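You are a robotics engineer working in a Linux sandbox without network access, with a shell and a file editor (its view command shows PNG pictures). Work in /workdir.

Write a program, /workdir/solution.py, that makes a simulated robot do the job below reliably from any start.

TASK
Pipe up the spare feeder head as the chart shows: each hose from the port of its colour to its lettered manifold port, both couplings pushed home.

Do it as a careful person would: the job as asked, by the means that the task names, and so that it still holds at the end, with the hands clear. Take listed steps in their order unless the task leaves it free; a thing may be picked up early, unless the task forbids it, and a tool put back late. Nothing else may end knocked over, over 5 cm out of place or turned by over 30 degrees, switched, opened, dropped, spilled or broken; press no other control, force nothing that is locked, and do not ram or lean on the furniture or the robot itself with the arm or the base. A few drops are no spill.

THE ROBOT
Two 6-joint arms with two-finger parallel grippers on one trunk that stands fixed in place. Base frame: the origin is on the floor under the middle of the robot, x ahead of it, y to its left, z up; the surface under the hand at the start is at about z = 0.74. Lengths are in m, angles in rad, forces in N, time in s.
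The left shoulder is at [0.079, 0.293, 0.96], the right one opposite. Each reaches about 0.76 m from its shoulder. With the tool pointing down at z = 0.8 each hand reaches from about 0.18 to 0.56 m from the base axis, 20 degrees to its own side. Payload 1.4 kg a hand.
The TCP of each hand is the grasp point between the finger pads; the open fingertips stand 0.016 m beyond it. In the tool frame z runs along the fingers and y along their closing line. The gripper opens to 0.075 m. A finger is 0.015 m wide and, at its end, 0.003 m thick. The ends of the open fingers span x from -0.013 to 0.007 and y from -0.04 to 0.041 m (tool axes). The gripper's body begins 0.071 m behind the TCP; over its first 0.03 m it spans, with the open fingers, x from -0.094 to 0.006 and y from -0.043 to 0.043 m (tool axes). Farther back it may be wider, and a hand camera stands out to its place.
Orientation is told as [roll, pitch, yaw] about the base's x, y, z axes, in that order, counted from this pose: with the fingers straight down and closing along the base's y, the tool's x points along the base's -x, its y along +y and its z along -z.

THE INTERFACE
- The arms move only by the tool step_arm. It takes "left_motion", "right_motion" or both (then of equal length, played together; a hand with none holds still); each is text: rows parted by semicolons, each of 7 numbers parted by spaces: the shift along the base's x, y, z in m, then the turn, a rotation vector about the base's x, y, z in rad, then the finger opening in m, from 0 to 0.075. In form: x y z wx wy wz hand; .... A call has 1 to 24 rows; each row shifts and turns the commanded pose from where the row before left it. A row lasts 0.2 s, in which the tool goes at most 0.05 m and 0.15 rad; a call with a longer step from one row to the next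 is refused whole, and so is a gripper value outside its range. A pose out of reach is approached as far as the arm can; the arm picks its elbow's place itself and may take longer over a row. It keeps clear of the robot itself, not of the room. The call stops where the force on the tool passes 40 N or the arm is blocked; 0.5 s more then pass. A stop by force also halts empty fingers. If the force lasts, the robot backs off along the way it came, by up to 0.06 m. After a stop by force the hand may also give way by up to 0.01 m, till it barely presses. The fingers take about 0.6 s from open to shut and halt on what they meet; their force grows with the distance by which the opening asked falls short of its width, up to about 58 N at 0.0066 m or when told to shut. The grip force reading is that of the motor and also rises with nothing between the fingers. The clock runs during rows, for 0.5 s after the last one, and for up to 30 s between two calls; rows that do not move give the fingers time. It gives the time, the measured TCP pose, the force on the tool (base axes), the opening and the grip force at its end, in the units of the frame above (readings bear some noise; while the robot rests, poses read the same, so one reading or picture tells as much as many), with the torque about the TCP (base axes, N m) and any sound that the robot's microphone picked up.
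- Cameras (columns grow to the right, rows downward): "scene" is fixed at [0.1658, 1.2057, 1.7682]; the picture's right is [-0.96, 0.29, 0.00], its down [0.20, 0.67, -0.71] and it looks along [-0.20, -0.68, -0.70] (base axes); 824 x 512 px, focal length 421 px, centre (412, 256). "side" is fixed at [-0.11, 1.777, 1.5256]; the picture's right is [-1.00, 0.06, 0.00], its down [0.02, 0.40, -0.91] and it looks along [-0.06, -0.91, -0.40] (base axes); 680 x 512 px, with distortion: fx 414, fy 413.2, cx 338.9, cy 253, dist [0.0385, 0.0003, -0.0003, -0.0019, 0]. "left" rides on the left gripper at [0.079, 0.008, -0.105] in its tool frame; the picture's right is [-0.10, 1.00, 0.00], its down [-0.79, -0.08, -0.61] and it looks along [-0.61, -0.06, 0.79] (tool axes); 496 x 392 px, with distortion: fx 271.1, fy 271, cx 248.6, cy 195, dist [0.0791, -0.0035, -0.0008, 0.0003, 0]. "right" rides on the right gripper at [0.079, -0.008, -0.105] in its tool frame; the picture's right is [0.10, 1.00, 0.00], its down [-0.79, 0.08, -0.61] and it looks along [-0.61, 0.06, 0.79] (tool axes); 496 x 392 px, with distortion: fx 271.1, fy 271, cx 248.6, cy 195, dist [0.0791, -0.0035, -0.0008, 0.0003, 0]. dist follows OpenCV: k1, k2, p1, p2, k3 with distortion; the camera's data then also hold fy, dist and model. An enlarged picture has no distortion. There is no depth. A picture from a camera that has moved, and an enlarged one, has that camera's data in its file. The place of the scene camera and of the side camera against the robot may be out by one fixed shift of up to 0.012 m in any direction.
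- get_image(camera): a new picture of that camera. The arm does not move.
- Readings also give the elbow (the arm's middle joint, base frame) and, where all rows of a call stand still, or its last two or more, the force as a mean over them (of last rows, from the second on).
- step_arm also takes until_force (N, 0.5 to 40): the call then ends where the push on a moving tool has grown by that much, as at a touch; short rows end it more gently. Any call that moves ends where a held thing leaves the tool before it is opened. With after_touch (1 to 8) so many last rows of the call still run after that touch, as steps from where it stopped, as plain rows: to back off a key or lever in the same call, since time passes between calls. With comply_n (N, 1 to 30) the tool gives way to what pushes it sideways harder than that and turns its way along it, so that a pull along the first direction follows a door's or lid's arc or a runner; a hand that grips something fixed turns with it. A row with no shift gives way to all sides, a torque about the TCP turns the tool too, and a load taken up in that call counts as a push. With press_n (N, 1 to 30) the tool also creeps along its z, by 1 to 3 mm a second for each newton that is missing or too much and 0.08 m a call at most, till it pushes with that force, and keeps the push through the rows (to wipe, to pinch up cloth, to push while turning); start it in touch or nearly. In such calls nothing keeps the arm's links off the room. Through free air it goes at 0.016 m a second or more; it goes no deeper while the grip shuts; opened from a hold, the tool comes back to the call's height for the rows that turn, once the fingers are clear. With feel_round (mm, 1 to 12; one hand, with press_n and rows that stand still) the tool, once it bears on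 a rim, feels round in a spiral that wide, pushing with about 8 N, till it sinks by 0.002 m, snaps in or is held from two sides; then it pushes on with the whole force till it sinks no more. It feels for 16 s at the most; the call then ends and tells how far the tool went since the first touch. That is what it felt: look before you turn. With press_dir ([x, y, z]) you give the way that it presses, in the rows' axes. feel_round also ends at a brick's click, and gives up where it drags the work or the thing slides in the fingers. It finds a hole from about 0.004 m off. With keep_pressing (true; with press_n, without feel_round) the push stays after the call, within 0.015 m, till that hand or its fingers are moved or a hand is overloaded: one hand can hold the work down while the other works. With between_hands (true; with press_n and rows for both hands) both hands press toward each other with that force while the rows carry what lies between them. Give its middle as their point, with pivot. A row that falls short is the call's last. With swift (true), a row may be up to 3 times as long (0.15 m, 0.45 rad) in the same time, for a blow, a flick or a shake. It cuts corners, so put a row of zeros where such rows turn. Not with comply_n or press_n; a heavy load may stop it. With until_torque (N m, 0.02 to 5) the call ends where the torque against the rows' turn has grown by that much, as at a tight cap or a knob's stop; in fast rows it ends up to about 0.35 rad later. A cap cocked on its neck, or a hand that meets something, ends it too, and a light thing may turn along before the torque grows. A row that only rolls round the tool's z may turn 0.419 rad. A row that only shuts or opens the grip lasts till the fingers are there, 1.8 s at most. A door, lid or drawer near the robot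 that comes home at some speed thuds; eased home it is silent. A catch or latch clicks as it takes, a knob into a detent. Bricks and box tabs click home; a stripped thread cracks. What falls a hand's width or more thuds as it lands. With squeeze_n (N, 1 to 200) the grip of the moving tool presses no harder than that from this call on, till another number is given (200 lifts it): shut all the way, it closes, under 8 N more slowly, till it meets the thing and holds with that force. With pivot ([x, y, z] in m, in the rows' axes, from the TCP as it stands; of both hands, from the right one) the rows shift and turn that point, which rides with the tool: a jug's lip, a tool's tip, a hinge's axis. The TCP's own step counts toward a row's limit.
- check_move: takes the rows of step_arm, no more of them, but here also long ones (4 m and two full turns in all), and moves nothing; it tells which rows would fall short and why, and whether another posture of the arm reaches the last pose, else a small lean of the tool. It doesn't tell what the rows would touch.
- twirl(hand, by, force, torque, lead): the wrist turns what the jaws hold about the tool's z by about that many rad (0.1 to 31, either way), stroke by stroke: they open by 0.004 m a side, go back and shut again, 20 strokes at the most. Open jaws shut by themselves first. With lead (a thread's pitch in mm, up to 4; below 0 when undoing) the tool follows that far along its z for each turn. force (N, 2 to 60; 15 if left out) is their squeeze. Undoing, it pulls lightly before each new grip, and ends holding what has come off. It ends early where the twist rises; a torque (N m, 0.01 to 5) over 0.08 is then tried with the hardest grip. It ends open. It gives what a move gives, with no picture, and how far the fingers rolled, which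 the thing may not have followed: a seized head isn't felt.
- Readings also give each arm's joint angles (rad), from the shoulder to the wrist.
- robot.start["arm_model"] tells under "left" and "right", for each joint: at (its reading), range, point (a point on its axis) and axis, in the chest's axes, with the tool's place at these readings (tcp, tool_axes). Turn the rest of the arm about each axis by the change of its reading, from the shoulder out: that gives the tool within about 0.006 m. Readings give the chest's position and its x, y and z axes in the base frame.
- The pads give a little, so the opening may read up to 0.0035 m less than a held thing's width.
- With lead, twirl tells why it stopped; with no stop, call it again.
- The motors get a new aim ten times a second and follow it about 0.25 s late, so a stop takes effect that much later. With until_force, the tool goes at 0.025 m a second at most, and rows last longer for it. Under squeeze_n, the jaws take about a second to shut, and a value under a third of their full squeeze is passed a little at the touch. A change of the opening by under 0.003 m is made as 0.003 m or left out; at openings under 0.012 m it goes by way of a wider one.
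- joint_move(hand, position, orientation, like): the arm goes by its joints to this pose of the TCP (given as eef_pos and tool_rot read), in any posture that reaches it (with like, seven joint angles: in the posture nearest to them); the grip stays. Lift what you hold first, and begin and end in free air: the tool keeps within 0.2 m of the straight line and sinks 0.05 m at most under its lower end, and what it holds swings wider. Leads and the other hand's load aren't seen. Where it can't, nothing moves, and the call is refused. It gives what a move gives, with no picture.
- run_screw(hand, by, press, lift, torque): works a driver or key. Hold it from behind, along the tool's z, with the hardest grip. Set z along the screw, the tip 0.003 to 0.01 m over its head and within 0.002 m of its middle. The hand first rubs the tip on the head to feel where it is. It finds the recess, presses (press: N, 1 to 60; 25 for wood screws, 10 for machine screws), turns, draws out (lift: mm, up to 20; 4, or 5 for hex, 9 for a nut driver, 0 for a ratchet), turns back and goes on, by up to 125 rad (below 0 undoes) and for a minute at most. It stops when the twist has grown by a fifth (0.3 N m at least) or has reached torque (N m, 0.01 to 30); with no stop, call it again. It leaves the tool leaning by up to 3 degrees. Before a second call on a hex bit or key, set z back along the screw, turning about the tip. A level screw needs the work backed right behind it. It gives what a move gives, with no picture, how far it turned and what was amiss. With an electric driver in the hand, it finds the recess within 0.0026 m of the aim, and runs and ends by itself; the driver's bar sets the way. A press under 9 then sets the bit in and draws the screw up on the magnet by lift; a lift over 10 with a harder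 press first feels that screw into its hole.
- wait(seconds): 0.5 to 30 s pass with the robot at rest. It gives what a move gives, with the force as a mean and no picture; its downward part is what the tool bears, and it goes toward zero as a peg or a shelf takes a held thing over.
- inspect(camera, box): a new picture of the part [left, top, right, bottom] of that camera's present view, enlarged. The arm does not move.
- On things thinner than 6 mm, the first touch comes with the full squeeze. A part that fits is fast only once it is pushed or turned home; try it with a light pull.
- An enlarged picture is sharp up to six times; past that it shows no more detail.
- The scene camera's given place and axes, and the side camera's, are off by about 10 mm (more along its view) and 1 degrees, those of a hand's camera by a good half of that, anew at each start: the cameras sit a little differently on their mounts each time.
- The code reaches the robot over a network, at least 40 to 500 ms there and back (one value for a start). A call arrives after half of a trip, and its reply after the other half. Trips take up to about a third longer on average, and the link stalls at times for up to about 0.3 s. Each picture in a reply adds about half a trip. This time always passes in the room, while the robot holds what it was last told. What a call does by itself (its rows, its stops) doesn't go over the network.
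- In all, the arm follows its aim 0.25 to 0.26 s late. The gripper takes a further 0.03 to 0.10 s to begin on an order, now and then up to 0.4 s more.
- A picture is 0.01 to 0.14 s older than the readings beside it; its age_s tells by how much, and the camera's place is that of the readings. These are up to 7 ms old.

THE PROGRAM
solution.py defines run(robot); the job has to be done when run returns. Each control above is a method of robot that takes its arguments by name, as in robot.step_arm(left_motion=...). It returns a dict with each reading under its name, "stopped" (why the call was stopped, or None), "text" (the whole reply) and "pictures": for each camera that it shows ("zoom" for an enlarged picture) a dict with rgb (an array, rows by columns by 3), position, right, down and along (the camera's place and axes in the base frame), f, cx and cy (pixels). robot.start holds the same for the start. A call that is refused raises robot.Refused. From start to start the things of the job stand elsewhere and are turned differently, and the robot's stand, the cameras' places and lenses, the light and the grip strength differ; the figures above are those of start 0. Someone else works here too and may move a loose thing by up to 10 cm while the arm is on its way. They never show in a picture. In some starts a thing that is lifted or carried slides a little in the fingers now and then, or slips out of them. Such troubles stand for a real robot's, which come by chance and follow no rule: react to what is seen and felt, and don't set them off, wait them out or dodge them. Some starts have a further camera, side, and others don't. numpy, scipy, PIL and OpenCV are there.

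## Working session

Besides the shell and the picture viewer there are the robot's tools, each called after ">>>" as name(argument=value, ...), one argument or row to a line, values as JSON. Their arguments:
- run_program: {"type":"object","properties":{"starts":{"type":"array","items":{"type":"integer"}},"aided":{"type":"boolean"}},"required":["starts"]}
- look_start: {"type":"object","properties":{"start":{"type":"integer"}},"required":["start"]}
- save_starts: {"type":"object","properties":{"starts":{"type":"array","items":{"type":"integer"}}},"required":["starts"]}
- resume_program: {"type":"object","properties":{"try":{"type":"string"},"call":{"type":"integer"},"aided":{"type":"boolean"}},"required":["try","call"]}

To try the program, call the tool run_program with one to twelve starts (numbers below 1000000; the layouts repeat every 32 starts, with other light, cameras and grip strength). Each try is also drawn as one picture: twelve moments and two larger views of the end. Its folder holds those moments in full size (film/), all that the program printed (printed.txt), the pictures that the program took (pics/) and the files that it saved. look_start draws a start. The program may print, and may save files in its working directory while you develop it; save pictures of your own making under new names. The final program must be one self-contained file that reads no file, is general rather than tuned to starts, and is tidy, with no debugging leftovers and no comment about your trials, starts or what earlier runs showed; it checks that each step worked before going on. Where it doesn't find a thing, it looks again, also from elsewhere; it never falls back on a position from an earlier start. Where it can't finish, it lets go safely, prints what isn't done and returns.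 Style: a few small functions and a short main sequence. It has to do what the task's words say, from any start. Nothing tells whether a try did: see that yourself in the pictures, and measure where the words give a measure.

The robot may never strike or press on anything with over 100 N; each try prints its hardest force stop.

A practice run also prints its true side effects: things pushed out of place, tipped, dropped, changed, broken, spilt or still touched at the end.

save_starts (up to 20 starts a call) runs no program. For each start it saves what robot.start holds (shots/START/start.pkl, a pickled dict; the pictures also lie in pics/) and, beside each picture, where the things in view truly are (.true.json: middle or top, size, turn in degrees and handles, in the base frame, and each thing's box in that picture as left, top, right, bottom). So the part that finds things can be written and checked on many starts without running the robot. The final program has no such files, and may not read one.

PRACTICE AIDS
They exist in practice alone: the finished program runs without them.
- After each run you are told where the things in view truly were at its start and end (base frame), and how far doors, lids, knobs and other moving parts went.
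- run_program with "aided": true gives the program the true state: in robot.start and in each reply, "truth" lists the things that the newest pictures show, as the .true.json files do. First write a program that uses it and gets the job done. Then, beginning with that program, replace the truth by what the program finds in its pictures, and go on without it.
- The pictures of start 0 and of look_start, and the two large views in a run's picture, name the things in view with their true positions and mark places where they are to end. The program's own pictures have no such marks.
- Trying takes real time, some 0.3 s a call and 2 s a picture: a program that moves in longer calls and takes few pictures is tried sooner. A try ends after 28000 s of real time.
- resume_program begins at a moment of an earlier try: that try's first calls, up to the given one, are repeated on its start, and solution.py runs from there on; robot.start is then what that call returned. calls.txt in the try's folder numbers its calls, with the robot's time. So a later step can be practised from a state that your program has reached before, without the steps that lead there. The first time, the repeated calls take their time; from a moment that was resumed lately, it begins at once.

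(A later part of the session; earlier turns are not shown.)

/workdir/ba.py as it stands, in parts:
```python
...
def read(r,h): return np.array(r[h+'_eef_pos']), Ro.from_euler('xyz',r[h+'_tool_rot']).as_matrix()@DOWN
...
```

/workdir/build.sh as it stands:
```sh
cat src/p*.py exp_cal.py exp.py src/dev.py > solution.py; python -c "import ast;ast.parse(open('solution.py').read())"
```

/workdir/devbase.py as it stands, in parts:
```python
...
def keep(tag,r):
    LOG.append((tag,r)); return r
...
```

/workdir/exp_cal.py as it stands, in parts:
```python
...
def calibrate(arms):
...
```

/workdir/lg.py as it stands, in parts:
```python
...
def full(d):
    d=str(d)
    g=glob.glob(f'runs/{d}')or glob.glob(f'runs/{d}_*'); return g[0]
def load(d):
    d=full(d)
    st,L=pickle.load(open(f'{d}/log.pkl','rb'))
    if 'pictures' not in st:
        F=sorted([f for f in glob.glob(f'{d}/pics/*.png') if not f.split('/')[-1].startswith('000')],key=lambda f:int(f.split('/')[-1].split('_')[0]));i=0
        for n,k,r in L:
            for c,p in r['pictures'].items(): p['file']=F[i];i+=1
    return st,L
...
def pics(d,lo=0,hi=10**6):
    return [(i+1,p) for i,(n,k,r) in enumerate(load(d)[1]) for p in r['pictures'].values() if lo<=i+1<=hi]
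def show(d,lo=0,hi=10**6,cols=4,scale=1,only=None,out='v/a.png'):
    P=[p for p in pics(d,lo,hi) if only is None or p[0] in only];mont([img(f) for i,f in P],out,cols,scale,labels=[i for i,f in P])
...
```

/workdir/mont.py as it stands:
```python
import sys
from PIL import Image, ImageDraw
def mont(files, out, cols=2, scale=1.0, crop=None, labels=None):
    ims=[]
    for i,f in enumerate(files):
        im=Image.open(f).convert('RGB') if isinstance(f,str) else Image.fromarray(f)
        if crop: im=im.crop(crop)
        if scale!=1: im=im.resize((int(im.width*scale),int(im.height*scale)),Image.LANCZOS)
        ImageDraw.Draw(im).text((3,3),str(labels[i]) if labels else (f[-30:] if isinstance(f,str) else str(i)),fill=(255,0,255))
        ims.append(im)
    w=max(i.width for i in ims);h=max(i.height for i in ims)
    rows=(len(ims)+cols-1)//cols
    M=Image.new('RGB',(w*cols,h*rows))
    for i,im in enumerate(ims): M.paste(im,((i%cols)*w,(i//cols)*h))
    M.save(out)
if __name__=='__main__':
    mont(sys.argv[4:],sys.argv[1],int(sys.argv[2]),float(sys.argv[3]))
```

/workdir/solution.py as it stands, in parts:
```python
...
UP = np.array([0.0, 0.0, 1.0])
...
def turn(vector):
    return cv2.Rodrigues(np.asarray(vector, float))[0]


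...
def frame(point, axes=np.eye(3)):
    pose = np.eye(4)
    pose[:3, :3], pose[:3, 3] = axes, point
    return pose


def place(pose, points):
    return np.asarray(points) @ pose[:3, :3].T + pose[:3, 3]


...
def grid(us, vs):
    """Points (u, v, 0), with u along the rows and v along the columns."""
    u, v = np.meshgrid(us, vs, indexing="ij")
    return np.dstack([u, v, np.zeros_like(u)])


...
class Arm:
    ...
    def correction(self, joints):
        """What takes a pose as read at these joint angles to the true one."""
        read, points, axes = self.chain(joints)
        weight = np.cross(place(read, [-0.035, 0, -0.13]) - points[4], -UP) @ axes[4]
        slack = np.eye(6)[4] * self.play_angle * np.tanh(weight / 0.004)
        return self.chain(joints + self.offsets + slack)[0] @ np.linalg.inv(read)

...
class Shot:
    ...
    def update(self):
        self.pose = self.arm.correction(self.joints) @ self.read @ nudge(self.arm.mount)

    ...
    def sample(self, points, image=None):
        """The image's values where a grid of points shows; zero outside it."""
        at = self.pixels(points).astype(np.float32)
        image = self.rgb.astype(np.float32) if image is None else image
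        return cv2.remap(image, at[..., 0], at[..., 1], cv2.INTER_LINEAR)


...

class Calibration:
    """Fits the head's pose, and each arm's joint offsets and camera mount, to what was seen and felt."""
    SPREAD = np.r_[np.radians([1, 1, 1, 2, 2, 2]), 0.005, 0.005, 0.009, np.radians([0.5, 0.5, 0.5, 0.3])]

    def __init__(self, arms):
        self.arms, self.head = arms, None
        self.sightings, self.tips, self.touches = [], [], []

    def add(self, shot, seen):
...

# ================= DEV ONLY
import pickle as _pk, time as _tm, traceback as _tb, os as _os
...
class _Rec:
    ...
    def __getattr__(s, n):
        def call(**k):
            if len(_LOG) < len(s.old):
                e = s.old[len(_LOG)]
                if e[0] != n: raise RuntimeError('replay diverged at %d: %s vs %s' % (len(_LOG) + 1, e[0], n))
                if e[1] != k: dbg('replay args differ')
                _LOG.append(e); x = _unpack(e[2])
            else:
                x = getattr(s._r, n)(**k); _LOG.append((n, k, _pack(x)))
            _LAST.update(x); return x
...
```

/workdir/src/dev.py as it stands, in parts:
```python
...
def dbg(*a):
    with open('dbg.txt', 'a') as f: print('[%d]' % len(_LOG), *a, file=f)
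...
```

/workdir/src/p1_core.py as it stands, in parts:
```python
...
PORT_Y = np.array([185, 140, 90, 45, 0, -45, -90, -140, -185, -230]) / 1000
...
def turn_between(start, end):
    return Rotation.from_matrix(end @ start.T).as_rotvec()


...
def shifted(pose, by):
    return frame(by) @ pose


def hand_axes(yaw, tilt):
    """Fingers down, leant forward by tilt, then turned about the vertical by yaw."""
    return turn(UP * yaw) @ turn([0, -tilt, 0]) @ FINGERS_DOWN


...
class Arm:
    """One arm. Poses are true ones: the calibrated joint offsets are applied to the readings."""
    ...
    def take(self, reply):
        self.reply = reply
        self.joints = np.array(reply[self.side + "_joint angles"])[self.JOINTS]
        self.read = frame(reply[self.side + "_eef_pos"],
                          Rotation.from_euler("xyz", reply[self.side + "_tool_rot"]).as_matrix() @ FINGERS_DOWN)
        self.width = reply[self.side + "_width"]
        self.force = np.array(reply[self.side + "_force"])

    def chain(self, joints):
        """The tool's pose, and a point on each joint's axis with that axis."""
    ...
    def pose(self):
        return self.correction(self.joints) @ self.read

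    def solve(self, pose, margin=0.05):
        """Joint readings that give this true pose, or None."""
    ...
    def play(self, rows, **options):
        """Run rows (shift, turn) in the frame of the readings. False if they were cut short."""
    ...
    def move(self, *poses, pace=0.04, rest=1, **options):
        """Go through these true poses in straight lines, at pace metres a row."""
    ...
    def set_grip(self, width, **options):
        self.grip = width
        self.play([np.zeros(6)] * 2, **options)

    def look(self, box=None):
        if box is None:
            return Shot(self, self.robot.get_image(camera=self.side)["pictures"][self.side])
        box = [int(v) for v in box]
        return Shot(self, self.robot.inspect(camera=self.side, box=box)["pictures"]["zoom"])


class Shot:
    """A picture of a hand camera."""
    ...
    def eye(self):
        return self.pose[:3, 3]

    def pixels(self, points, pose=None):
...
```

View /workdir/v/a.png

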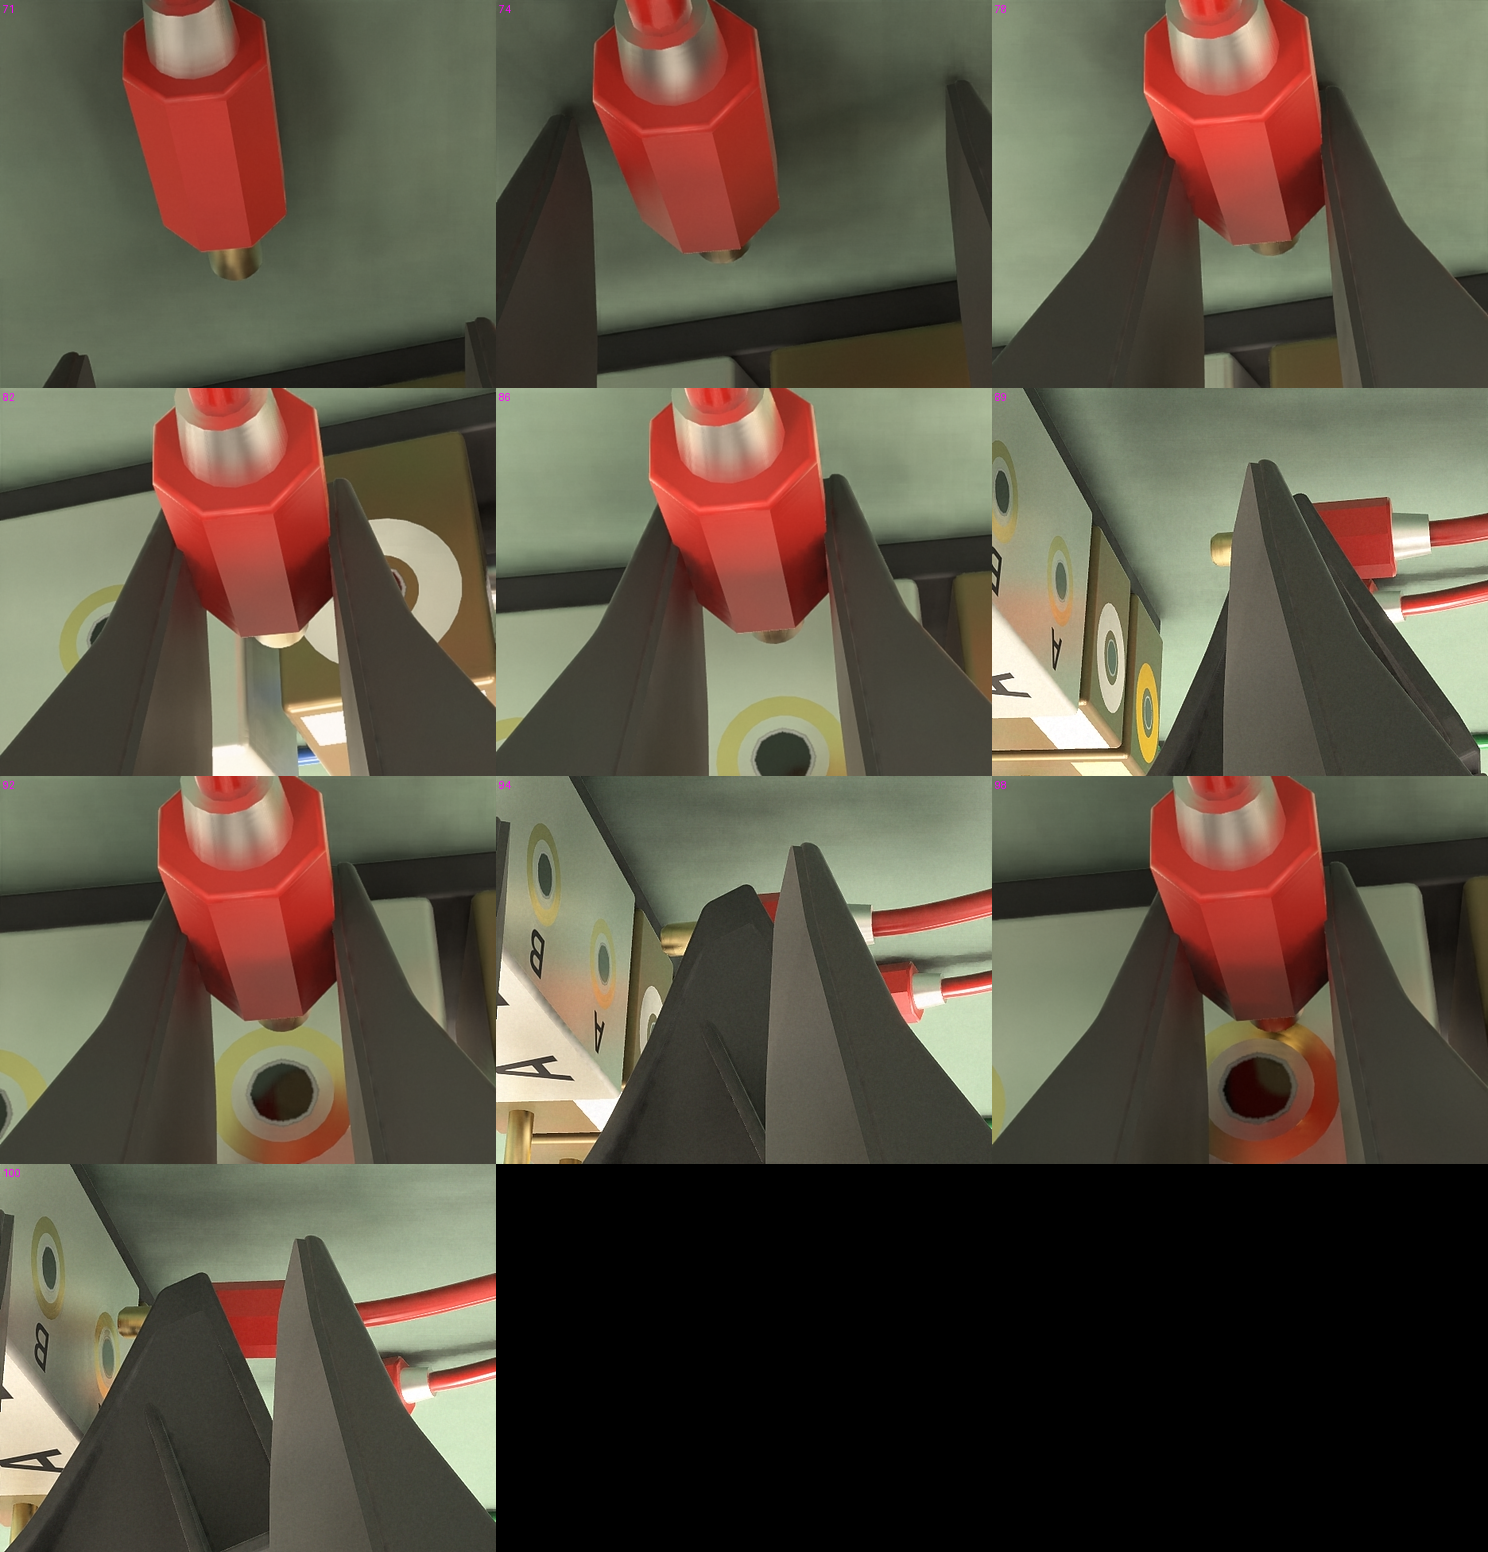

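```bash
cd /workdir; cat > rp.py <<'EOF'
"""offline replay: runs solution code against a log; keeps all Shots by call number"""
import pickle,numpy as np,cv2,glob,os,sys
from lg import full
from mont import mont
np.set_printoptions(precision=4,suppress=True,linewidth=200)
class End(BaseException): pass
def replay(d,upto=None,src=None,quiet=True):
    d=full(d);st,L=pickle.load(open(d+'/log.pkl','rb'))
    code=open(src or d+'/solution.py').read()
    code=code[:code.index('# ================= DEV ONLY')]
    G={};log=[];last={}
    def un(y):
        x=dict(y);x['pictures']={c:{**p,'rgb':cv2.imdecode(np.frombuffer(p['png'],np.uint8),1)} for c,p in y.get('pictures',{}).items()};return x
    class R:
        start=un(st)
        class Refused(Exception): pass
        def __getattr__(s,n):
            def call(**k):
                if len(log)>=(upto or len(L)): raise End()
                e=L[len(log)]
                if e[0]!=n: print('diverged',len(log)+1,e[0],n); raise End()
                log.append(e);x=un(e[2]);last.update(x);return x
            return call
    import pickle as _pk
    G.update(dbg=(lambda *a:None) if quiet else (lambda *a:print('[%d]'%len(log),*a)),_LAST=last,_LOG=log,_pk=_pk)
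    exec(compile(code,d+'/solution.py','exec'),G)
    S={};keep={}
    for cname in ('Calibration','Job'):
        if cname in G:
            def wrap(cname=cname,old=G[cname].__init__):
                def init(s,*a,**k): keep[cname]=s;old(s,*a,**k)
                return init
            G[cname].__init__=wrap()
    old=G['Shot'].__init__
    def init(s,*a,**k): old(s,*a,**k);S[len(log)]=s;s.truth=log[-1][2].get('truth');s.width=s.arm.width
    G['Shot'].__init__=init
    try: G['run'](R())
    except End: pass
    G['Shot'].__init__=old
    return G,S,keep,L
EOF
cat > t6.py <<'EOF'
from rp import *
G,S,K,L=replay('007');globals().update({k:v for k,v in G.items() if not k.startswith('__')})
def rect(s,pose,us,vs):
    im=s.sample(place(pose,grid(us,vs))).astype(np.uint8).copy()
    for i,u in enumerate(us):
        if abs(u*200-round(u*200))<0.009: im[i,::4]=(255,0,255) if abs(u*100-round(u*100))<0.01 else (0,255,255); cv2.putText(im,'%d'%round(u*1000),(0,i),0,0.35,(255,255,255))
    for i,u in enumerate(vs):
        if abs(u*200-round(u*200))<0.009: im[::4,i]=(255,0,255) if abs(u*100-round(u*100))<0.01 else (0,255,255); cv2.putText(im,'%d'%round(u*1000),(i,10),0,0.35,(255,255,255))
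    return im
c=frame([0.412,0.304,0.7485],turn(UP*np.radians(-10)))
out=[rect(S[n],c@frame([0,0,z]),np.arange(.032,-.035,-.0001),np.arange(.02,-.02,-.0001)) for n,z in ((71,0.0085),(71,0),(74,0.0085))]
mont(out,'v/a.png',3)
# side views in the plane of the coupling / near finger (tool frame: u=z, v=x)
out=[]
for n,m in ((89,86),(94,92),(100,98)):
    T=S[m].arm.correction(S[m].joints)@S[m].tool_read
    for y in (0,-0.0085):
        P=frame(place(T,[0,y,0]),np.array([[0,1,0],[0,0,1],[1,0,0]]))
        out.append(rect(S[n],P,np.arange(.036,-.025,-.0001),np.arange(-.035,.045,-.0001*-1)))
mont([out[0],out[2],out[3],out[5]],'v/b.png',2)
EOF
python t6.py
```

```text
(no output)
```

View /workdir/v/a.png

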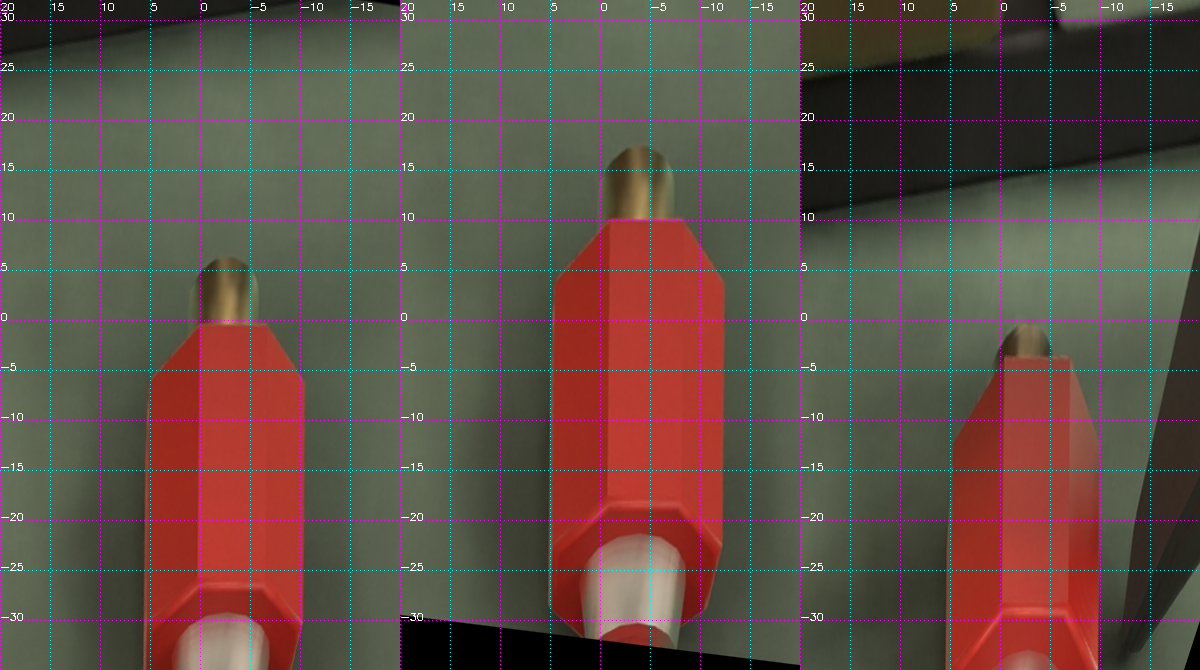

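View /workdir/v/b.png

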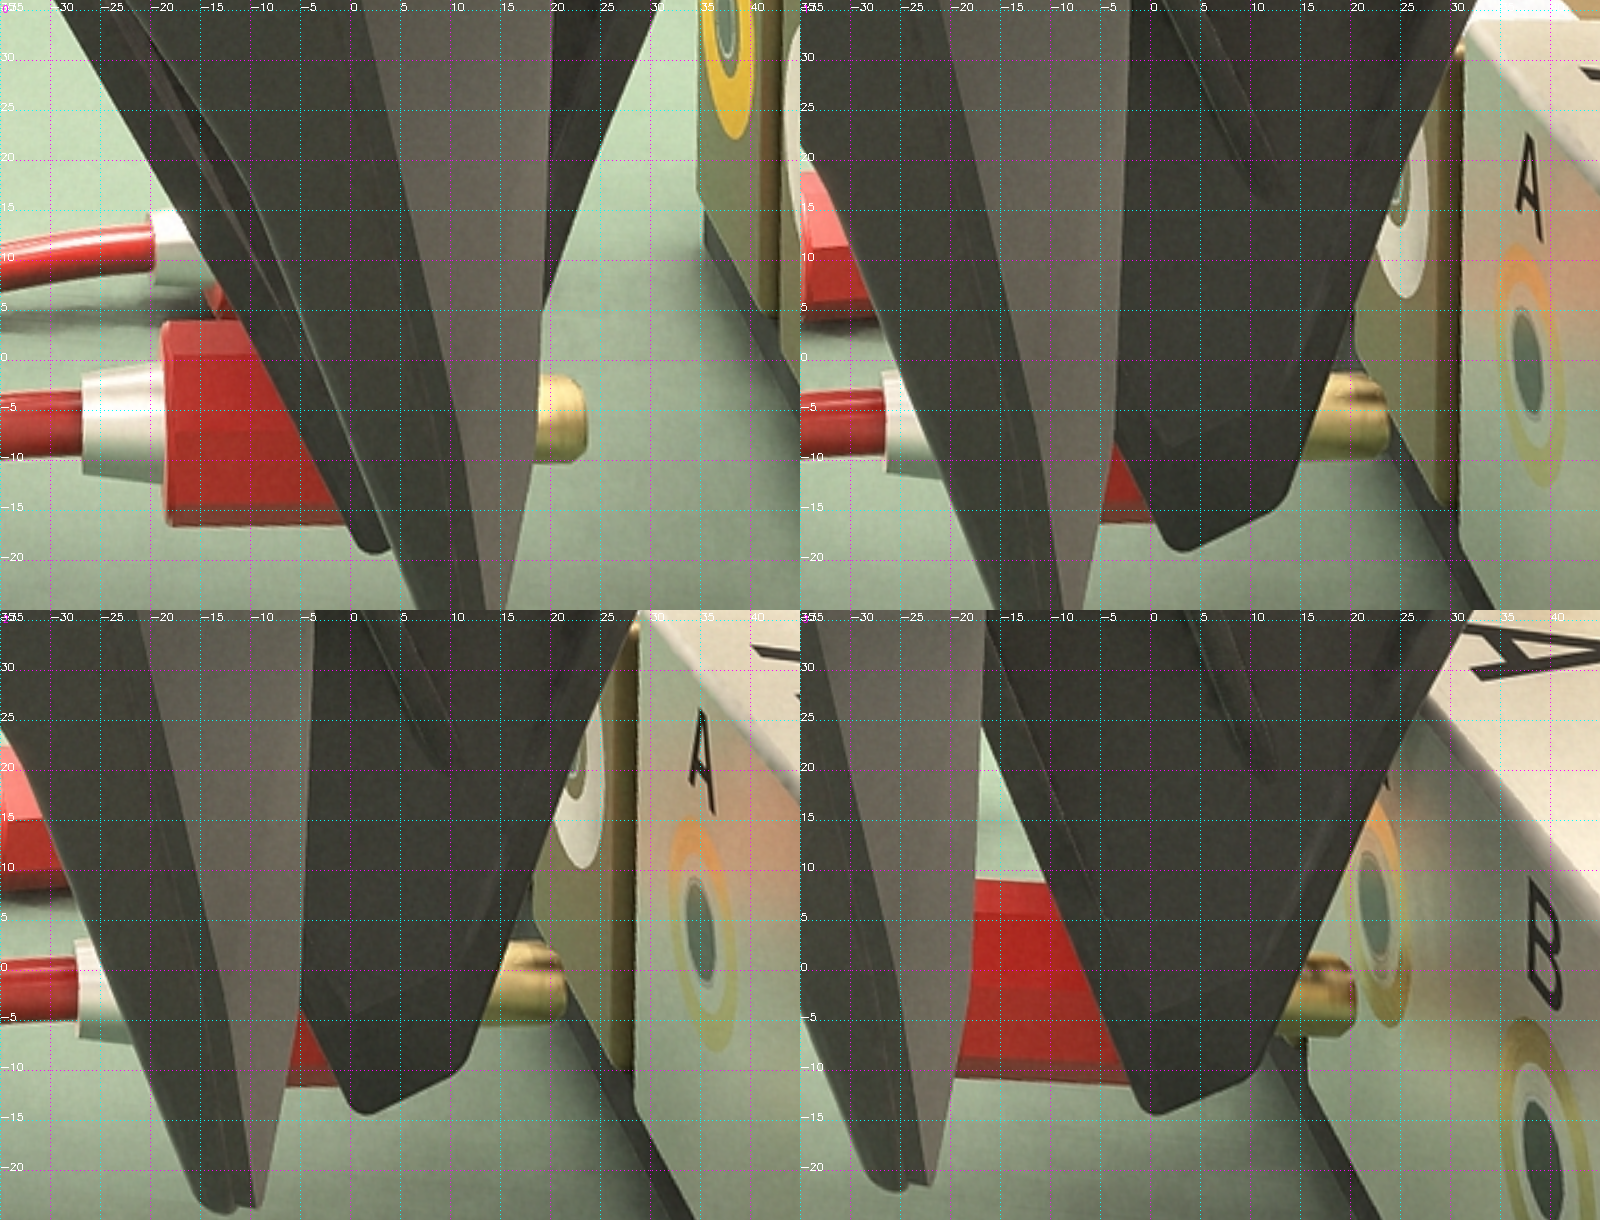

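```bash
cd /workdir
cat > t7.py <<'EOF'
from lg import *
exec(open('src/p1_core.py').read())
import types
def ik(arm,pose,j):
    for _ in range(10):
        now,points,axes=arm.chain(j)
        miss=np.r_[pose[:3,3]-now[:3,3],0.2*turn_between(now[:3,:3],pose[:3,:3])]
        slope=np.vstack([np.cross(axes,now[:3,3]-points).T,0.2*axes.T])
        j=j+np.linalg.solve(slope,miss)
    return j
def lags(d):
    st,L=load(d);rb=types.SimpleNamespace(start=st);A={h:Arm(rb,h) for h in ('left','right')};D={h:[] for h in A}
    for i,(n,k,r) in enumerate(L):
        if n!='step_arm': continue
        for h,a in A.items():
            j0=a.joints;a.take(r)
            if h+'_motion' not in k: continue
            rows=np.array([[float(v) for v in t.split()] for t in k[h+'_motion'].split(';')])
            aims=[]
            for row in rows: a.aim=frame(a.aim[:3,3]+row[:3],turn(row[3:6])@a.aim[:3,:3]);aims.append(a.aim)
            if r['stopped'] or 'short' in r['text']: a.aim=a.read; a.lost=True; continue
            if getattr(a,'lost',0): continue
            mv=np.flatnonzero(np.abs(rows[:,:6]).sum(1)>0)
            if len(mv)<2: continue
            jr=ik(a,a.read,a.joints);jc=ik(a,a.aim,a.joints);jp=ik(a,aims[mv[-2]],a.joints)
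            D[h].append((i+1,np.degrees(jc-jr),np.degrees(jc-jp),(a.aim[:3,3]-a.read[:3,3])*1000))
    return D
if __name__=='__main__':
  for d in ['006_start14','006_start3','006_start5']:
    D=lags(d)
    for h in D:
        lag=np.array([x[1] for x in D[h]]);v=np.array([x[2] for x in D[h]])
        print(d,h,len(lag),'err mm',np.array([x[3] for x in D[h]]).std(0).round(1))
        if d=='006_start14' or h=='left':
          for j in range(6): print('   j',j,'+',np.sort(lag[v[:,j]>0.1,j]).round(2),'-',np.sort(lag[v[:,j]<-0.1,j]).round(2))
EOF
python t7.py; python -c "
import lg
st,L=lg.load('007'); print(L[95][2]['stopped']); print(L[95][2]['text'][:900])"
```

```text
006_start14 left 13 err mm [1.1 1.3 1.1]
   j 0 + [-0.06  0.03  0.06  0.12  0.2 ] - [-0.65 -0.39 -0.17  0.1   0.13  0.23  0.44]
   j 1 + [-0.43 -0.03  0.13  0.21  0.26  0.28  0.31  0.36] - [-0.66 -0.57 -0.26  0.05  0.15]
   j 2 + [-0.51 -0.4  -0.32 -0.3  -0.04  0.22  0.39  0.43] - [-0.59 -0.51 -0.29 -0.06  0.32]
   j 3 + [0.14 0.46 0.72] - [-0.72 -0.29 -0.18 -0.15 -0.13  0.21  0.24  0.24  0.26  0.54]
   j 4 + [-0.14  0.14  0.22  0.26  0.36] - [-0.26 -0.22 -0.14 -0.12 -0.04  0.01  0.2 ]
   j 5 + [0.09 0.51 0.56 0.64] - [-0.77 -0.48 -0.43 -0.23 -0.19 -0.14 -0.13 -0.01]
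006_start14 right 11 err mm [1.  1.1 2.1]
   j 0 + [-0.23 -0.18 -0.14] - [-0.42 -0.29 -0.28 -0.16 -0.15 -0.14]
   j 1 + [-0.75 -0.25 -0.2  -0.2  -0.14 -0.13  0.4 ] - [-0.99 -0.64 -0.48 -0.18]
   j 2 + [0.06 0.38 0.46 0.6  0.84 0.93 1.04 1.37] - [0.61 0.71]
   j 3 + [-0.79 -0.65] - [-1.7  -1.35 -1.29 -1.08 -1.03 -0.92 -0.67 -0.6  -0.2 ]
   j 4 + [-0.15  0.1   0.35] - [-0.41 -0.35 -0.33 -0.33 -0.32 -0.18 -0.12]
   j 5 + [-0.23 -0.19  0.09  0.27  0.31  0.63] - [-0.58 -0.2  -0.16 -0.08]
006_start3 left 13 err mm [1.6 1.4 1.3]
   j 0 + [-0.45 -0.07  0.03  0.15  0.22] - [-0.4  -0.13 -0.1   0.02  0.08  0.15  0.54]
   j 1 + [-0.26  0.08  0.1   0.36  0.42  0.5   0.76  1.06] - [-0.45 -0.17  0.06  0.21  0.38]
   j 2 + [-1.41 -0.98 -0.25  0.01  0.08  0.12  0.13  0.26] - [-1.16 -0.54 -0.32  0.45  0.7 ]
   j 3 + [-0.39  0.18  0.64  0.8 ] - [-0.81 -0.77 -0.53 -0.33 -0.27 -0.01  0.07  0.2   0.47]
   j 4 + [0.31 0.37 0.45 0.56] - [-0.36 -0.35 -0.25 -0.22 -0.05 -0.03 -0.01  0.01]
   j 5 + [-0.4   0.18  0.22  0.24] - [-0.63 -0.48 -0.35 -0.35 -0.29 -0.16 -0.11  0.37]
006_start3 right 11 err mm [0.7 1.1 1.8]
006_start5 left 13 err mm [1.3 1.6 1.6]
   j 0 + [-0.4   0.11  0.12  0.2   0.26] - [-0.19 -0.11 -0.01  0.07  0.12  0.14  0.64]
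   j 1 + [-0.25  0.03  0.07  0.08  0.16  0.32  0.34  0.43] - [-0.71 -0.37 -0.25 -0.24  0.25]
   j 2 + [-0.32 -0.26  0.    0.    0.04  0.25  0.43  0.65] - [-1.07 -0.53 -0.39 -0.33 -0.09]
   j 3 + [0.29 0.6  0.89] - [-0.53 -0.49 -0.49 -0.24 -0.11  0.02  0.09  0.33  0.45  0.54]
   j 4 + [0.19 0.39 0.43 0.56] - [-0.2  -0.16 -0.12 -0.05 -0.05  0.09  0.48]
   j 5 + [-0.04  0.18  0.36  0.39] - [-0.32 -0.31 -0.18 -0.17 -0.12 -0.02  0.06  0.68]
006_start5 right 11 err mm [1.3 0.8 1.4]
None
taken
```

```bash
cd /workdir; python -c "
import lg
st,L=lg.load('007'); print(L[94][1]); print(L[94][2]['stopped']); print(L[94][2]['text'][:700]); print(L[89][2]['text'][:200])"; grep -A14 "^\[96\]" runs/007_start14/dbg.txt | tail -4 | cut -c1-600
```

```text
{'left_motion': '0.00299 -0.00002 0.00003 0.00002 0.00002 0.00000 0.00000;0.00299 -0.00002 0.00003 0.00002 0.00002 0.00000 0.00000;0.00299 -0.00002 0.00003 0.00002 0.00002 0.00000 0.00000;0.00299 -0.00002 0.00003 0.00002 0.00002 0.00000 0.00000;0.00299 -0.00002 0.00003 0.00002 0.00002 0.00000 0.00000;0.00299 -0.00002 0.00003 0.00002 0.00002 0.00000 0.00000;0.00299 -0.00002 0.00003 0.00002 0.00002 0.00000 0.00000;0.00299 -0.00002 0.00003 0.00002 0.00002 0.00000 0.00000;0.00299 -0.00002 0.00003 0.00002 0.00002 0.00000 0.00000;0.00299 -0.00002 0.00003 0.00002 0.00002 0.00000 0.00000;0.00299 -0.00002 0.00003 0.00002 0.00002 0.00000 0.00000', 'until_force': 8}
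stopped in row 11 (left hand): the force on the tool changed by as much as was asked; the commanded pose now lies on the row's line, as far along as the tool got
time: 173.1
left_eef_pos: [0.454, 0.2652, 0.7801]
left_tool_rot: [0.032, -0.415, -0.004]
left_force: [1.4, 0.2, -1.5]
left_moment: [0.0, -0.02, 0.0]
left_width: 0.016
left_finger_force: 49.7
left_joint angles: [0.108, 0.529, 0.0, 2.021, 0.182, 1.644, 0.096]
left_elbow: [0.2119, 0.2829, 1.1881]
right_eef_pos: [0.4215, 0.1049, 0.8623]
right_tool_rot: [0.007, -0.471, 1.202]
right_force: [0.1, 0.1, 0.4]
right_moment: [-0.02, 0.01, -0.02]
right_width: 0.03
right_finger_force: 0.1
right_joint angles: [0.815, 0.902, 0.0, 1.012, 0.789, 1.391, -0.351]
right_elbow: [0.2158, -0.1351, 1.1239]
left joints allow a turn about the tool's z of: [2.269, -1.92]
chest position: [0.0001, -0.0001, 0.96]
chest axe
time: 168.8
left_eef_pos: [0.4408, 0.2634, 0.7832]
left_tool_rot: [0.03, -0.473, -0.002]
left_force: [-1.7, 0.0, -0.7]
left_mean force: [-1.32, -0.11, -0.02]
left_moment: [-0.08, 0.0, -0.03]
left_widt
right_eef_pos: [0.4215, 0.1049, 0.8623]
right_tool_rot: [0.007, -0.471, 1.202]
right_force: [0.1, 0.1, 0. [-0.02    0.0022 -0.0061] [{'name': 'red coupling', 'centre': [0.431, 0.363, 0.748], 'size': [0.017, 0.017, 0.05], 'yaw': -75.0, 'tilt': 90, 'foot_top_z': [0.74, 0.757]}, {'name': 'red coupling', 'centre': [0.451, 0.265, 0.771], 'size': [0.017, 0.017, 0.05], 'yaw': -89.0, 'tilt': 87, 'foot_top_z': [0.761, 0.78]}]
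[100] real 82 cpu 26
```

```bash
cd /workdir; cat > exp.py <<'EOF'

def truth(robot, name):
    r = robot.get_image(camera='scene')
    return [(t['centre'], t['yaw'], t['tilt']) for t in r['truth'] if t['name'] == name]

def zoom_at(arm, point, half):
    sh = Shot(arm, arm.robot.get_image(camera=arm.side)['pictures'][arm.side])
    u, v = sh.pixels(np.array(point))
    return arm.look([max(0, u - half), max(0, v - half * .8), min(496, u + half), min(392, v + half * .8)])

def miss(arm, goal):
    now = arm.pose
    return np.r_[goal[:3, 3] - now[:3, 3], turn_between(now[:3, :3], goal[:3, :3])]

def sound(arm): return [l for l in arm.reply['text'].split('\n') if 'sound' in l or 'click' in l], arm.reply['stopped']

def run(robot):
    arms = left, right = [Arm(robot, 'left'), Arm(robot, 'right')]
    cal = calibrate(arms)
    yaw = np.radians(-10)
    c = frame([0.412, 0.304, 0.748], turn(UP * yaw)) @ frame([0.002, -0.003, 0])
    ax = hand_axes(0, np.radians(30))
    hold = frame(np.array([-0.0235, 0, -0.0075]) - ax @ [0.0065, 0, 0.015], ax)
    g = c @ hold
    left.grip = 0.04
    left.move(shifted(g, UP * 0.12), shifted(g, UP * 0.04), rest=2)
    left.move(shifted(g, UP * 0.006), pace=0.012, rest=1)
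    left.play([miss(left, g), np.zeros(6)])
    dbg('at', miss(left, g) * 1000, left.force)
    left.set_grip(0.0)
    dbg('shut', left.width, left.force, miss(left, g) * 1000)
    inhand = np.linalg.inv(left.pose) @ c
    port = cal.head @ frame([0, PORT_Y[2], 0])
    def at(gap): return port @ frame([-gap, 0, 0]) @ np.linalg.inv(inhand)
    def rep(name):
        m = np.linalg.inv(port) @ left.pose @ inhand
        dbg(name, m[:3, 3] * 1000, np.degrees(turn_between(np.eye(3), m[:3, :3])).round(1), 'F', left.force, 'lag', (left.aim[:3, 3] - left.read[:3, 3]) * 1000, np.degrees(turn_between(left.read[:3, :3], left.aim[:3, :3])).round(1), sound(left))
    left.move(shifted(g, UP * 0.06), shifted(at(0.045), UP * 0.03), at(0.04), rest=2)
    rep('standoff')
    p = port[:3, 3]
    right.take(left.reply)
    right.move(frame([0.25, -0.1, 0.95], hand_axes(0.6, 0.3)), frame(p + [-0.075, -0.13, 0.05], hand_axes(np.radians(75), np.radians(25))), rest=2)
    for gap in (0.03, 0.024, 0.02):
        left.play([miss(left, at(gap)) / 2] * 2 + [np.zeros(6)]); rep(gap)
    zoom_at(left, place(left.pose, inhand[:3, 3]), 70)
    zoom_at(right, p + [-0.02, 0, 0.0], 45)
    for k in range(12):
        m = miss(left, at(0)); m[0] = 0.005 if m[0] > 0.005 else 0.004
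        left.play([m / 2] * 2 + [np.zeros(6)]); rep(k)
        if k in (3, 7, 11):
            zoom_at(left, place(left.pose, inhand[:3, 3]), 70)
            zoom_at(right, p + [-0.02, 0, 0.0], 45)
    dbg(truth(robot, 'red coupling'))
EOF
sh build.sh
```

```text
(no output)
```

>>> resume_program(
  try="006_start14",
  call=67,
  aided=true,
)

```text
start 14: the program ran to its end; ended at 180 s after 38 calls; force stops 0; side effects: red hose b is still touched; picture: runs/008_start14/film.png
truly, at the start (base frame, m): green hose middle [0.402, 0.536, 0.744]; green coupling middle [0.525, 0.569, 0.748], turned -89.0 degrees; green coupling middle [0.526, 0.509, 0.748], turned -89.0 degrees; red hose middle [0.295, 0.355, 0.744]; red coupling middle [0.423, 0.363, 0.748], turned -100.0 degrees; red coupling middle [0.412, 0.304, 0.748], turned -100.0 degrees; blue hose middle [0.625, 0.292, 0.744]; blue coupling middle [0.651, 0.168, 0.748], turned 178.0 degrees; blue coupling middle [0.591, 0.169, 0.748], turned 178.0 degrees; yellow hose middle [0.34, -0.167, 0.744]; yellow coupling middle [0.442, -0.09, 0.748], turned -67.0 degrees; yellow coupling middle [0.465, -0.145, 0.748], turned -67.0 degrees; white hose middle [0.569, -0.218, 0.744]; white coupling middle [0.673, -0.144, 0.748], turned -68.0 degrees; white coupling middle [0.695, -0.199, 0.748], turned -68.0 degrees; end cone middle [0.483, -0.605, 0.751], turned -90.0 degrees
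truly, at the end (base frame, m): green hose middle [0.402, 0.536, 0.744]; green coupling middle [0.525, 0.569, 0.748], turned -89.0 degrees; green coupling middle [0.526, 0.509, 0.748], turned -89.0 degrees; red hose middle [0.322, 0.295, 0.751]; red coupling middle [0.433, 0.366, 0.748], turned -75.0 degrees; red coupling middle [0.453, 0.261, 0.772], turned -90.0 degrees; blue hose middle [0.625, 0.292, 0.744]; blue coupling middle [0.651, 0.168, 0.748], turned 178.0 degrees; blue coupling middle [0.591, 0.169, 0.748], turned 178.0 degrees; yellow hose middle [0.34, -0.167, 0.744]; yellow coupling middle [0.442, -0.09, 0.748], turned -67.0 degrees; yellow coupling middle [0.465, -0.145, 0.748], turned -67.0 degrees; white hose middle [0.569, -0.218, 0.744]; white coupling middle [0.673, -0.144, 0.748], turned -68.0 degrees; white coupling middle [0.695, -0.199, 0.748], turned -68.0 degrees; hose chart middle [0.808, 0.155, 0.873], turned -94.0 degrees
```

```bash
cd /workdir; sed -n '/^\[7[0-9]\]/,$p' runs/008_start14/dbg.txt | cut -c1-300; python -c "
import lg
P=[i for i,p in lg.pics('008',68) if p['f']>500 ]
lg.show('008',only=P,cols=4,scale=.8)"
```

```text
[70] at [-0.2852 -0.0047  0.5277 -3.8857 -0.3013  1.2996] [-1.1  0.3  0.8]
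[71] shut 0.016 [-1.2  0.2 -0.1] [-1.0913  0.4723  0.0456 -3.5859  1.6151  1.2883]
[72] standoff [-40.1431   1.2055  -3.6932] [ 0.5 -0.1 -0.1] F [-0.5 -0.2  0.2] lag [ 0.1213 -1.157   3.6905] [-0.5  0.1  0. ] ([], None)
[74] 0.03 [-29.2301  -0.5272   0.6414] [ 0.1 -0.4  0.1] F [-0.9 -0.1  0.1] lag [-0.5266 -0.5016  3.1076] [-0.6  0.4 -0.1] ([], None)
[75] 0.024 [-24.8822  -0.1368   0.9307] [0.  0.1 0.3] F [-1.8  0.1 -1.1] lag [ 0.3611 -0.2036  2.1323] [-0.7  0.4 -0.3] ([], None)
[76] 0.02 [-20.878    1.3271  -0.4807] [-0.1  0.1  0.2] F [-1.4  0.7  0. ] lag [ 1.2311 -1.4385  2.5731] [-0.6  0.3 -0.6] ([], None)
[81] 0 [-16.9283  -1.1348  -1.4102] [ 0.   0.3 -0.1] F [-0.8  0.5  0.6] lag [ 2.2311 -0.2628  3.8288] [-0.6  0.  -0.5] ([], None)
[82] 1 [-16.3128   1.1637  -1.9119] [0.  1.4 0. ] F [-3.5 -1.4  0.9] lag [ 6.4311 -1.4342  5.2178] [-0.6 -1.4 -0.5] ([], None)
[83] 2 [-16.184    0.6701  -2.8137] [-0.   1.2 -0.2] F [-1.9  0.5  0.8] lag [11.3311 -2.1813  7.5309] [-0.6 -2.6 -0.3] ([], None)
[84] 3 [-16.0008  -0.4851  -2.9526] [ 0.   1.2 -0.4] F [-4.2  0.1  2.2] lag [16.1311 -1.8308  9.9442] [-0.6 -3.8  0.1] ([], None)
[89] 4 [-15.6664   0.1335  -2.6201] [ 0.1  1.1 -0.2] F [-6.  -0.2 -0.1] lag [20.8311 -1.9989 12.0717] [-0.7 -5.   0.3] ([], None)
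[90] 5 [-15.5273   0.0445  -2.8494] [ 0.1  0.9 -0.2] F [-4.8  0.2  2.5] lag [25.7311 -2.0735 14.5133] [-0.8 -5.9  0.4] ([], None)
[91] 6 [-14.7703   0.8849  -1.9539] [ 0.1  1.2 -0. ] F [-7.1 -0.5 -1.1] lag [29.9311 -2.9595 15.9794] [-0.9 -7.1  0.4] ([], None)
[92] 7 [-14.5952   0.494   -2.6116] [ 0.2  1.3 -0. ] F [-9.4  2.3  3.6] lag [34.7311 -3.4192 18.0308] [-1.1 -8.4  0.5] ([], None)
[97] 8 [-14.2919   1.3774  -4.1617] [0.3 1.2 0.1] F [-10.4  -0.3   5.2] lag [39.4311 -4.6879 21.6904] [-1.3 -9.6  0.3] ([], None)
[98] 9 [-13.6611   0.9739  -4.413 ] [0.2 1.  0.1] F [-13.4   1.2   4.2] lag [43.8311 -5.5534 25.6491] [ -1.5 -10.6   0.2] ([], None)
[99] 10 [-13.4875   0.2148  -3.5165] [ 0.2  1.3 -0. ] F [-9.8  1.3 -1.8] lag [48.6311 -5.7345 28.6299] [ -1.7 -11.9   0.2] ([], None)
[100] 11 [-13.1704   0.2491  -3.2728] [0.3 1.1 0. ] F [-11.2   1.6  -1.9] lag [53.3311 -5.9249 31.4176] [ -2.  -13.    0.2] ([], None)
[105] [([0.433, 0.366, 0.748], -75.0, 90), ([0.453, 0.261, 0.772], -90.0, 88)]
[105] real 93 cpu 20
```

View /workdir/v/a.png

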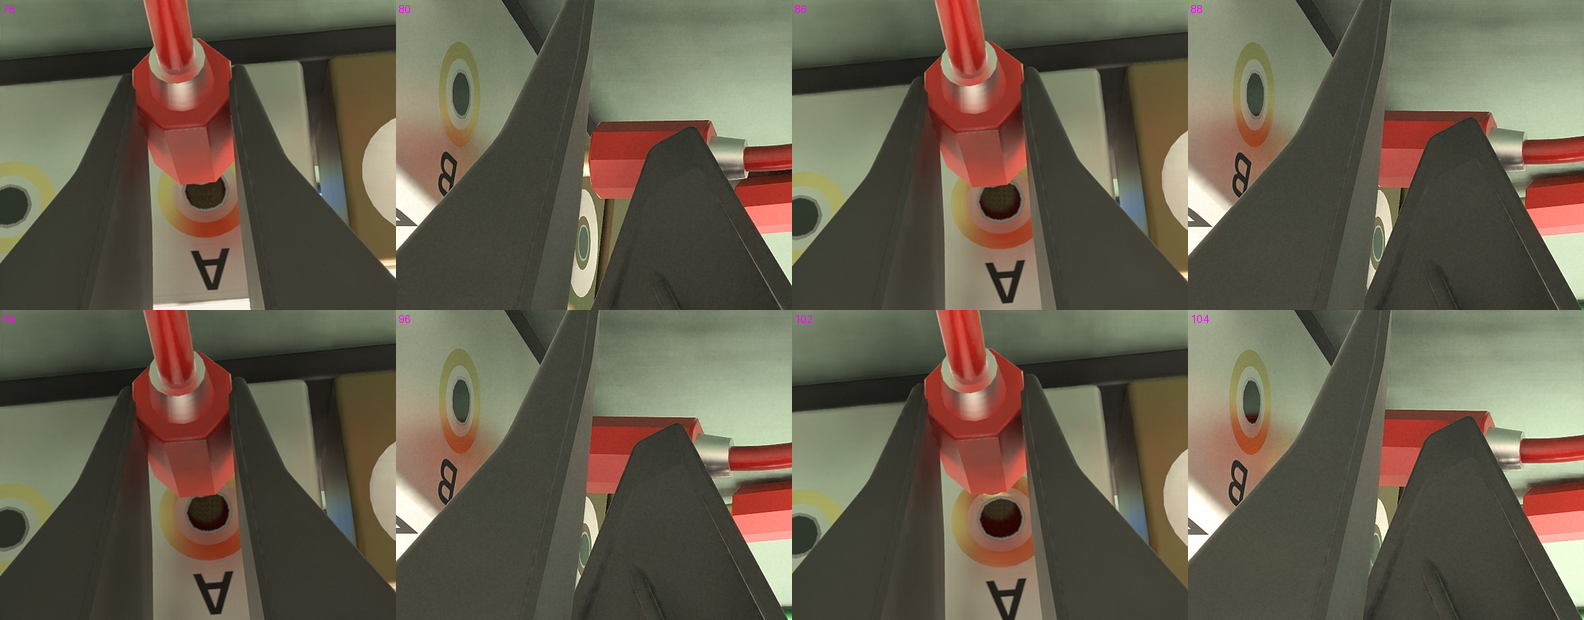

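```bash
cd /workdir; python - <<'EOF'
s=open('exp.py').read()
i=s.index("    for gap in (0.03, 0.024, 0.02):")
s=s[:i].replace("[-0.075, -0.13, 0.05]","[-0.075, -0.13, 0.05]")+'''    Z = np.zeros(6)
    def line_up(off):
        left.move(shifted(at(0.036), off), pace=0.01)
        for gap in (0.028, 0.023, 0.019):
            left.play([miss(left, shifted(at(gap), off)) / 2] * 2 + [Z])
        rep(('lined', off * 1000))
    for dy, dz in [(0, 1), (2, 1), (0, 3), (0, -2), (-3, 1), (3, 4)]:
        line_up(np.array([0, dy, dz]) / 1000)
        t = np.arange(25) / 24
        r = 0.0045 * np.minimum(1, t * 1.5) * (t < 1)
        path = np.c_[0.012 * np.minimum(1, t * 2.5), r * np.cos(t * 8 * np.pi), r * np.sin(t * 8 * np.pi), np.zeros((25, 3))]
        left.play(list(np.diff(path, axis=0))); rep('  dither')
    for dy, dz in [(2, 3)]:
        line_up(np.array([0, dy, dz]) / 1000)
        left.play([Z] * 3, press_n=8, feel_round=5, press_dir=[1, 0, 0]); rep('  feel'); dbg(left.reply['text'][:300])
    left.look([180, 90, 330, 210]); zoom_at(right, p + [-0.02, 0, 0.0], 45)
    dbg(truth(robot, 'red coupling'))
'''
open('exp.py','w').write(s)
EOF
sh build.sh
```

```text
(no output)
```

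>>> resume_program(
  try="006_start14",
  call=67,
  aided=true,
)

```text
start 14: the program ran to its end; ended at 239 s after 45 calls; force stops 0; side effects: red hose b is still touched; picture: runs/009_start14/film.png
truly, at the start (base frame, m): green hose middle [0.402, 0.536, 0.744]; green coupling middle [0.525, 0.569, 0.748], turned -89.0 degrees; green coupling middle [0.526, 0.509, 0.748], turned -89.0 degrees; red hose middle [0.295, 0.355, 0.744]; red coupling middle [0.423, 0.363, 0.748], turned -100.0 degrees; red coupling middle [0.412, 0.304, 0.748], turned -100.0 degrees; blue hose middle [0.625, 0.292, 0.744]; blue coupling middle [0.651, 0.168, 0.748], turned 178.0 degrees; blue coupling middle [0.591, 0.169, 0.748], turned 178.0 degrees; yellow hose middle [0.34, -0.167, 0.744]; yellow coupling middle [0.442, -0.09, 0.748], turned -67.0 degrees; yellow coupling middle [0.465, -0.145, 0.748], turned -67.0 degrees; white hose middle [0.569, -0.218, 0.744]; white coupling middle [0.673, -0.144, 0.748], turned -68.0 degrees; white coupling middle [0.695, -0.199, 0.748], turned -68.0 degrees; end cone middle [0.483, -0.605, 0.751], turned -90.0 degrees
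truly, at the end (base frame, m): green hose middle [0.402, 0.536, 0.744]; green coupling middle [0.525, 0.569, 0.748], turned -89.0 degrees; green coupling middle [0.526, 0.509, 0.748], turned -89.0 degrees; red hose middle [0.326, 0.293, 0.75]; red coupling middle [0.438, 0.358, 0.748], turned -78.0 degrees; red coupling middle [0.456, 0.263, 0.778], turned -91.0 degrees; blue hose middle [0.625, 0.292, 0.744]; blue coupling middle [0.651, 0.168, 0.748], turned 178.0 degrees; blue coupling middle [0.591, 0.169, 0.748], turned 178.0 degrees; yellow hose middle [0.34, -0.167, 0.744]; yellow coupling middle [0.442, -0.09, 0.748], turned -67.0 degrees; yellow coupling middle [0.465, -0.145, 0.748], turned -67.0 degrees; white hose middle [0.569, -0.218, 0.744]; white coupling middle [0.673, -0.144, 0.748], turned -68.0 degrees; white coupling middle [0.695, -0.199, 0.748], turned -68.0 degrees; hose chart middle [0.808, 0.155, 0.873], turned -94.0 degrees
```

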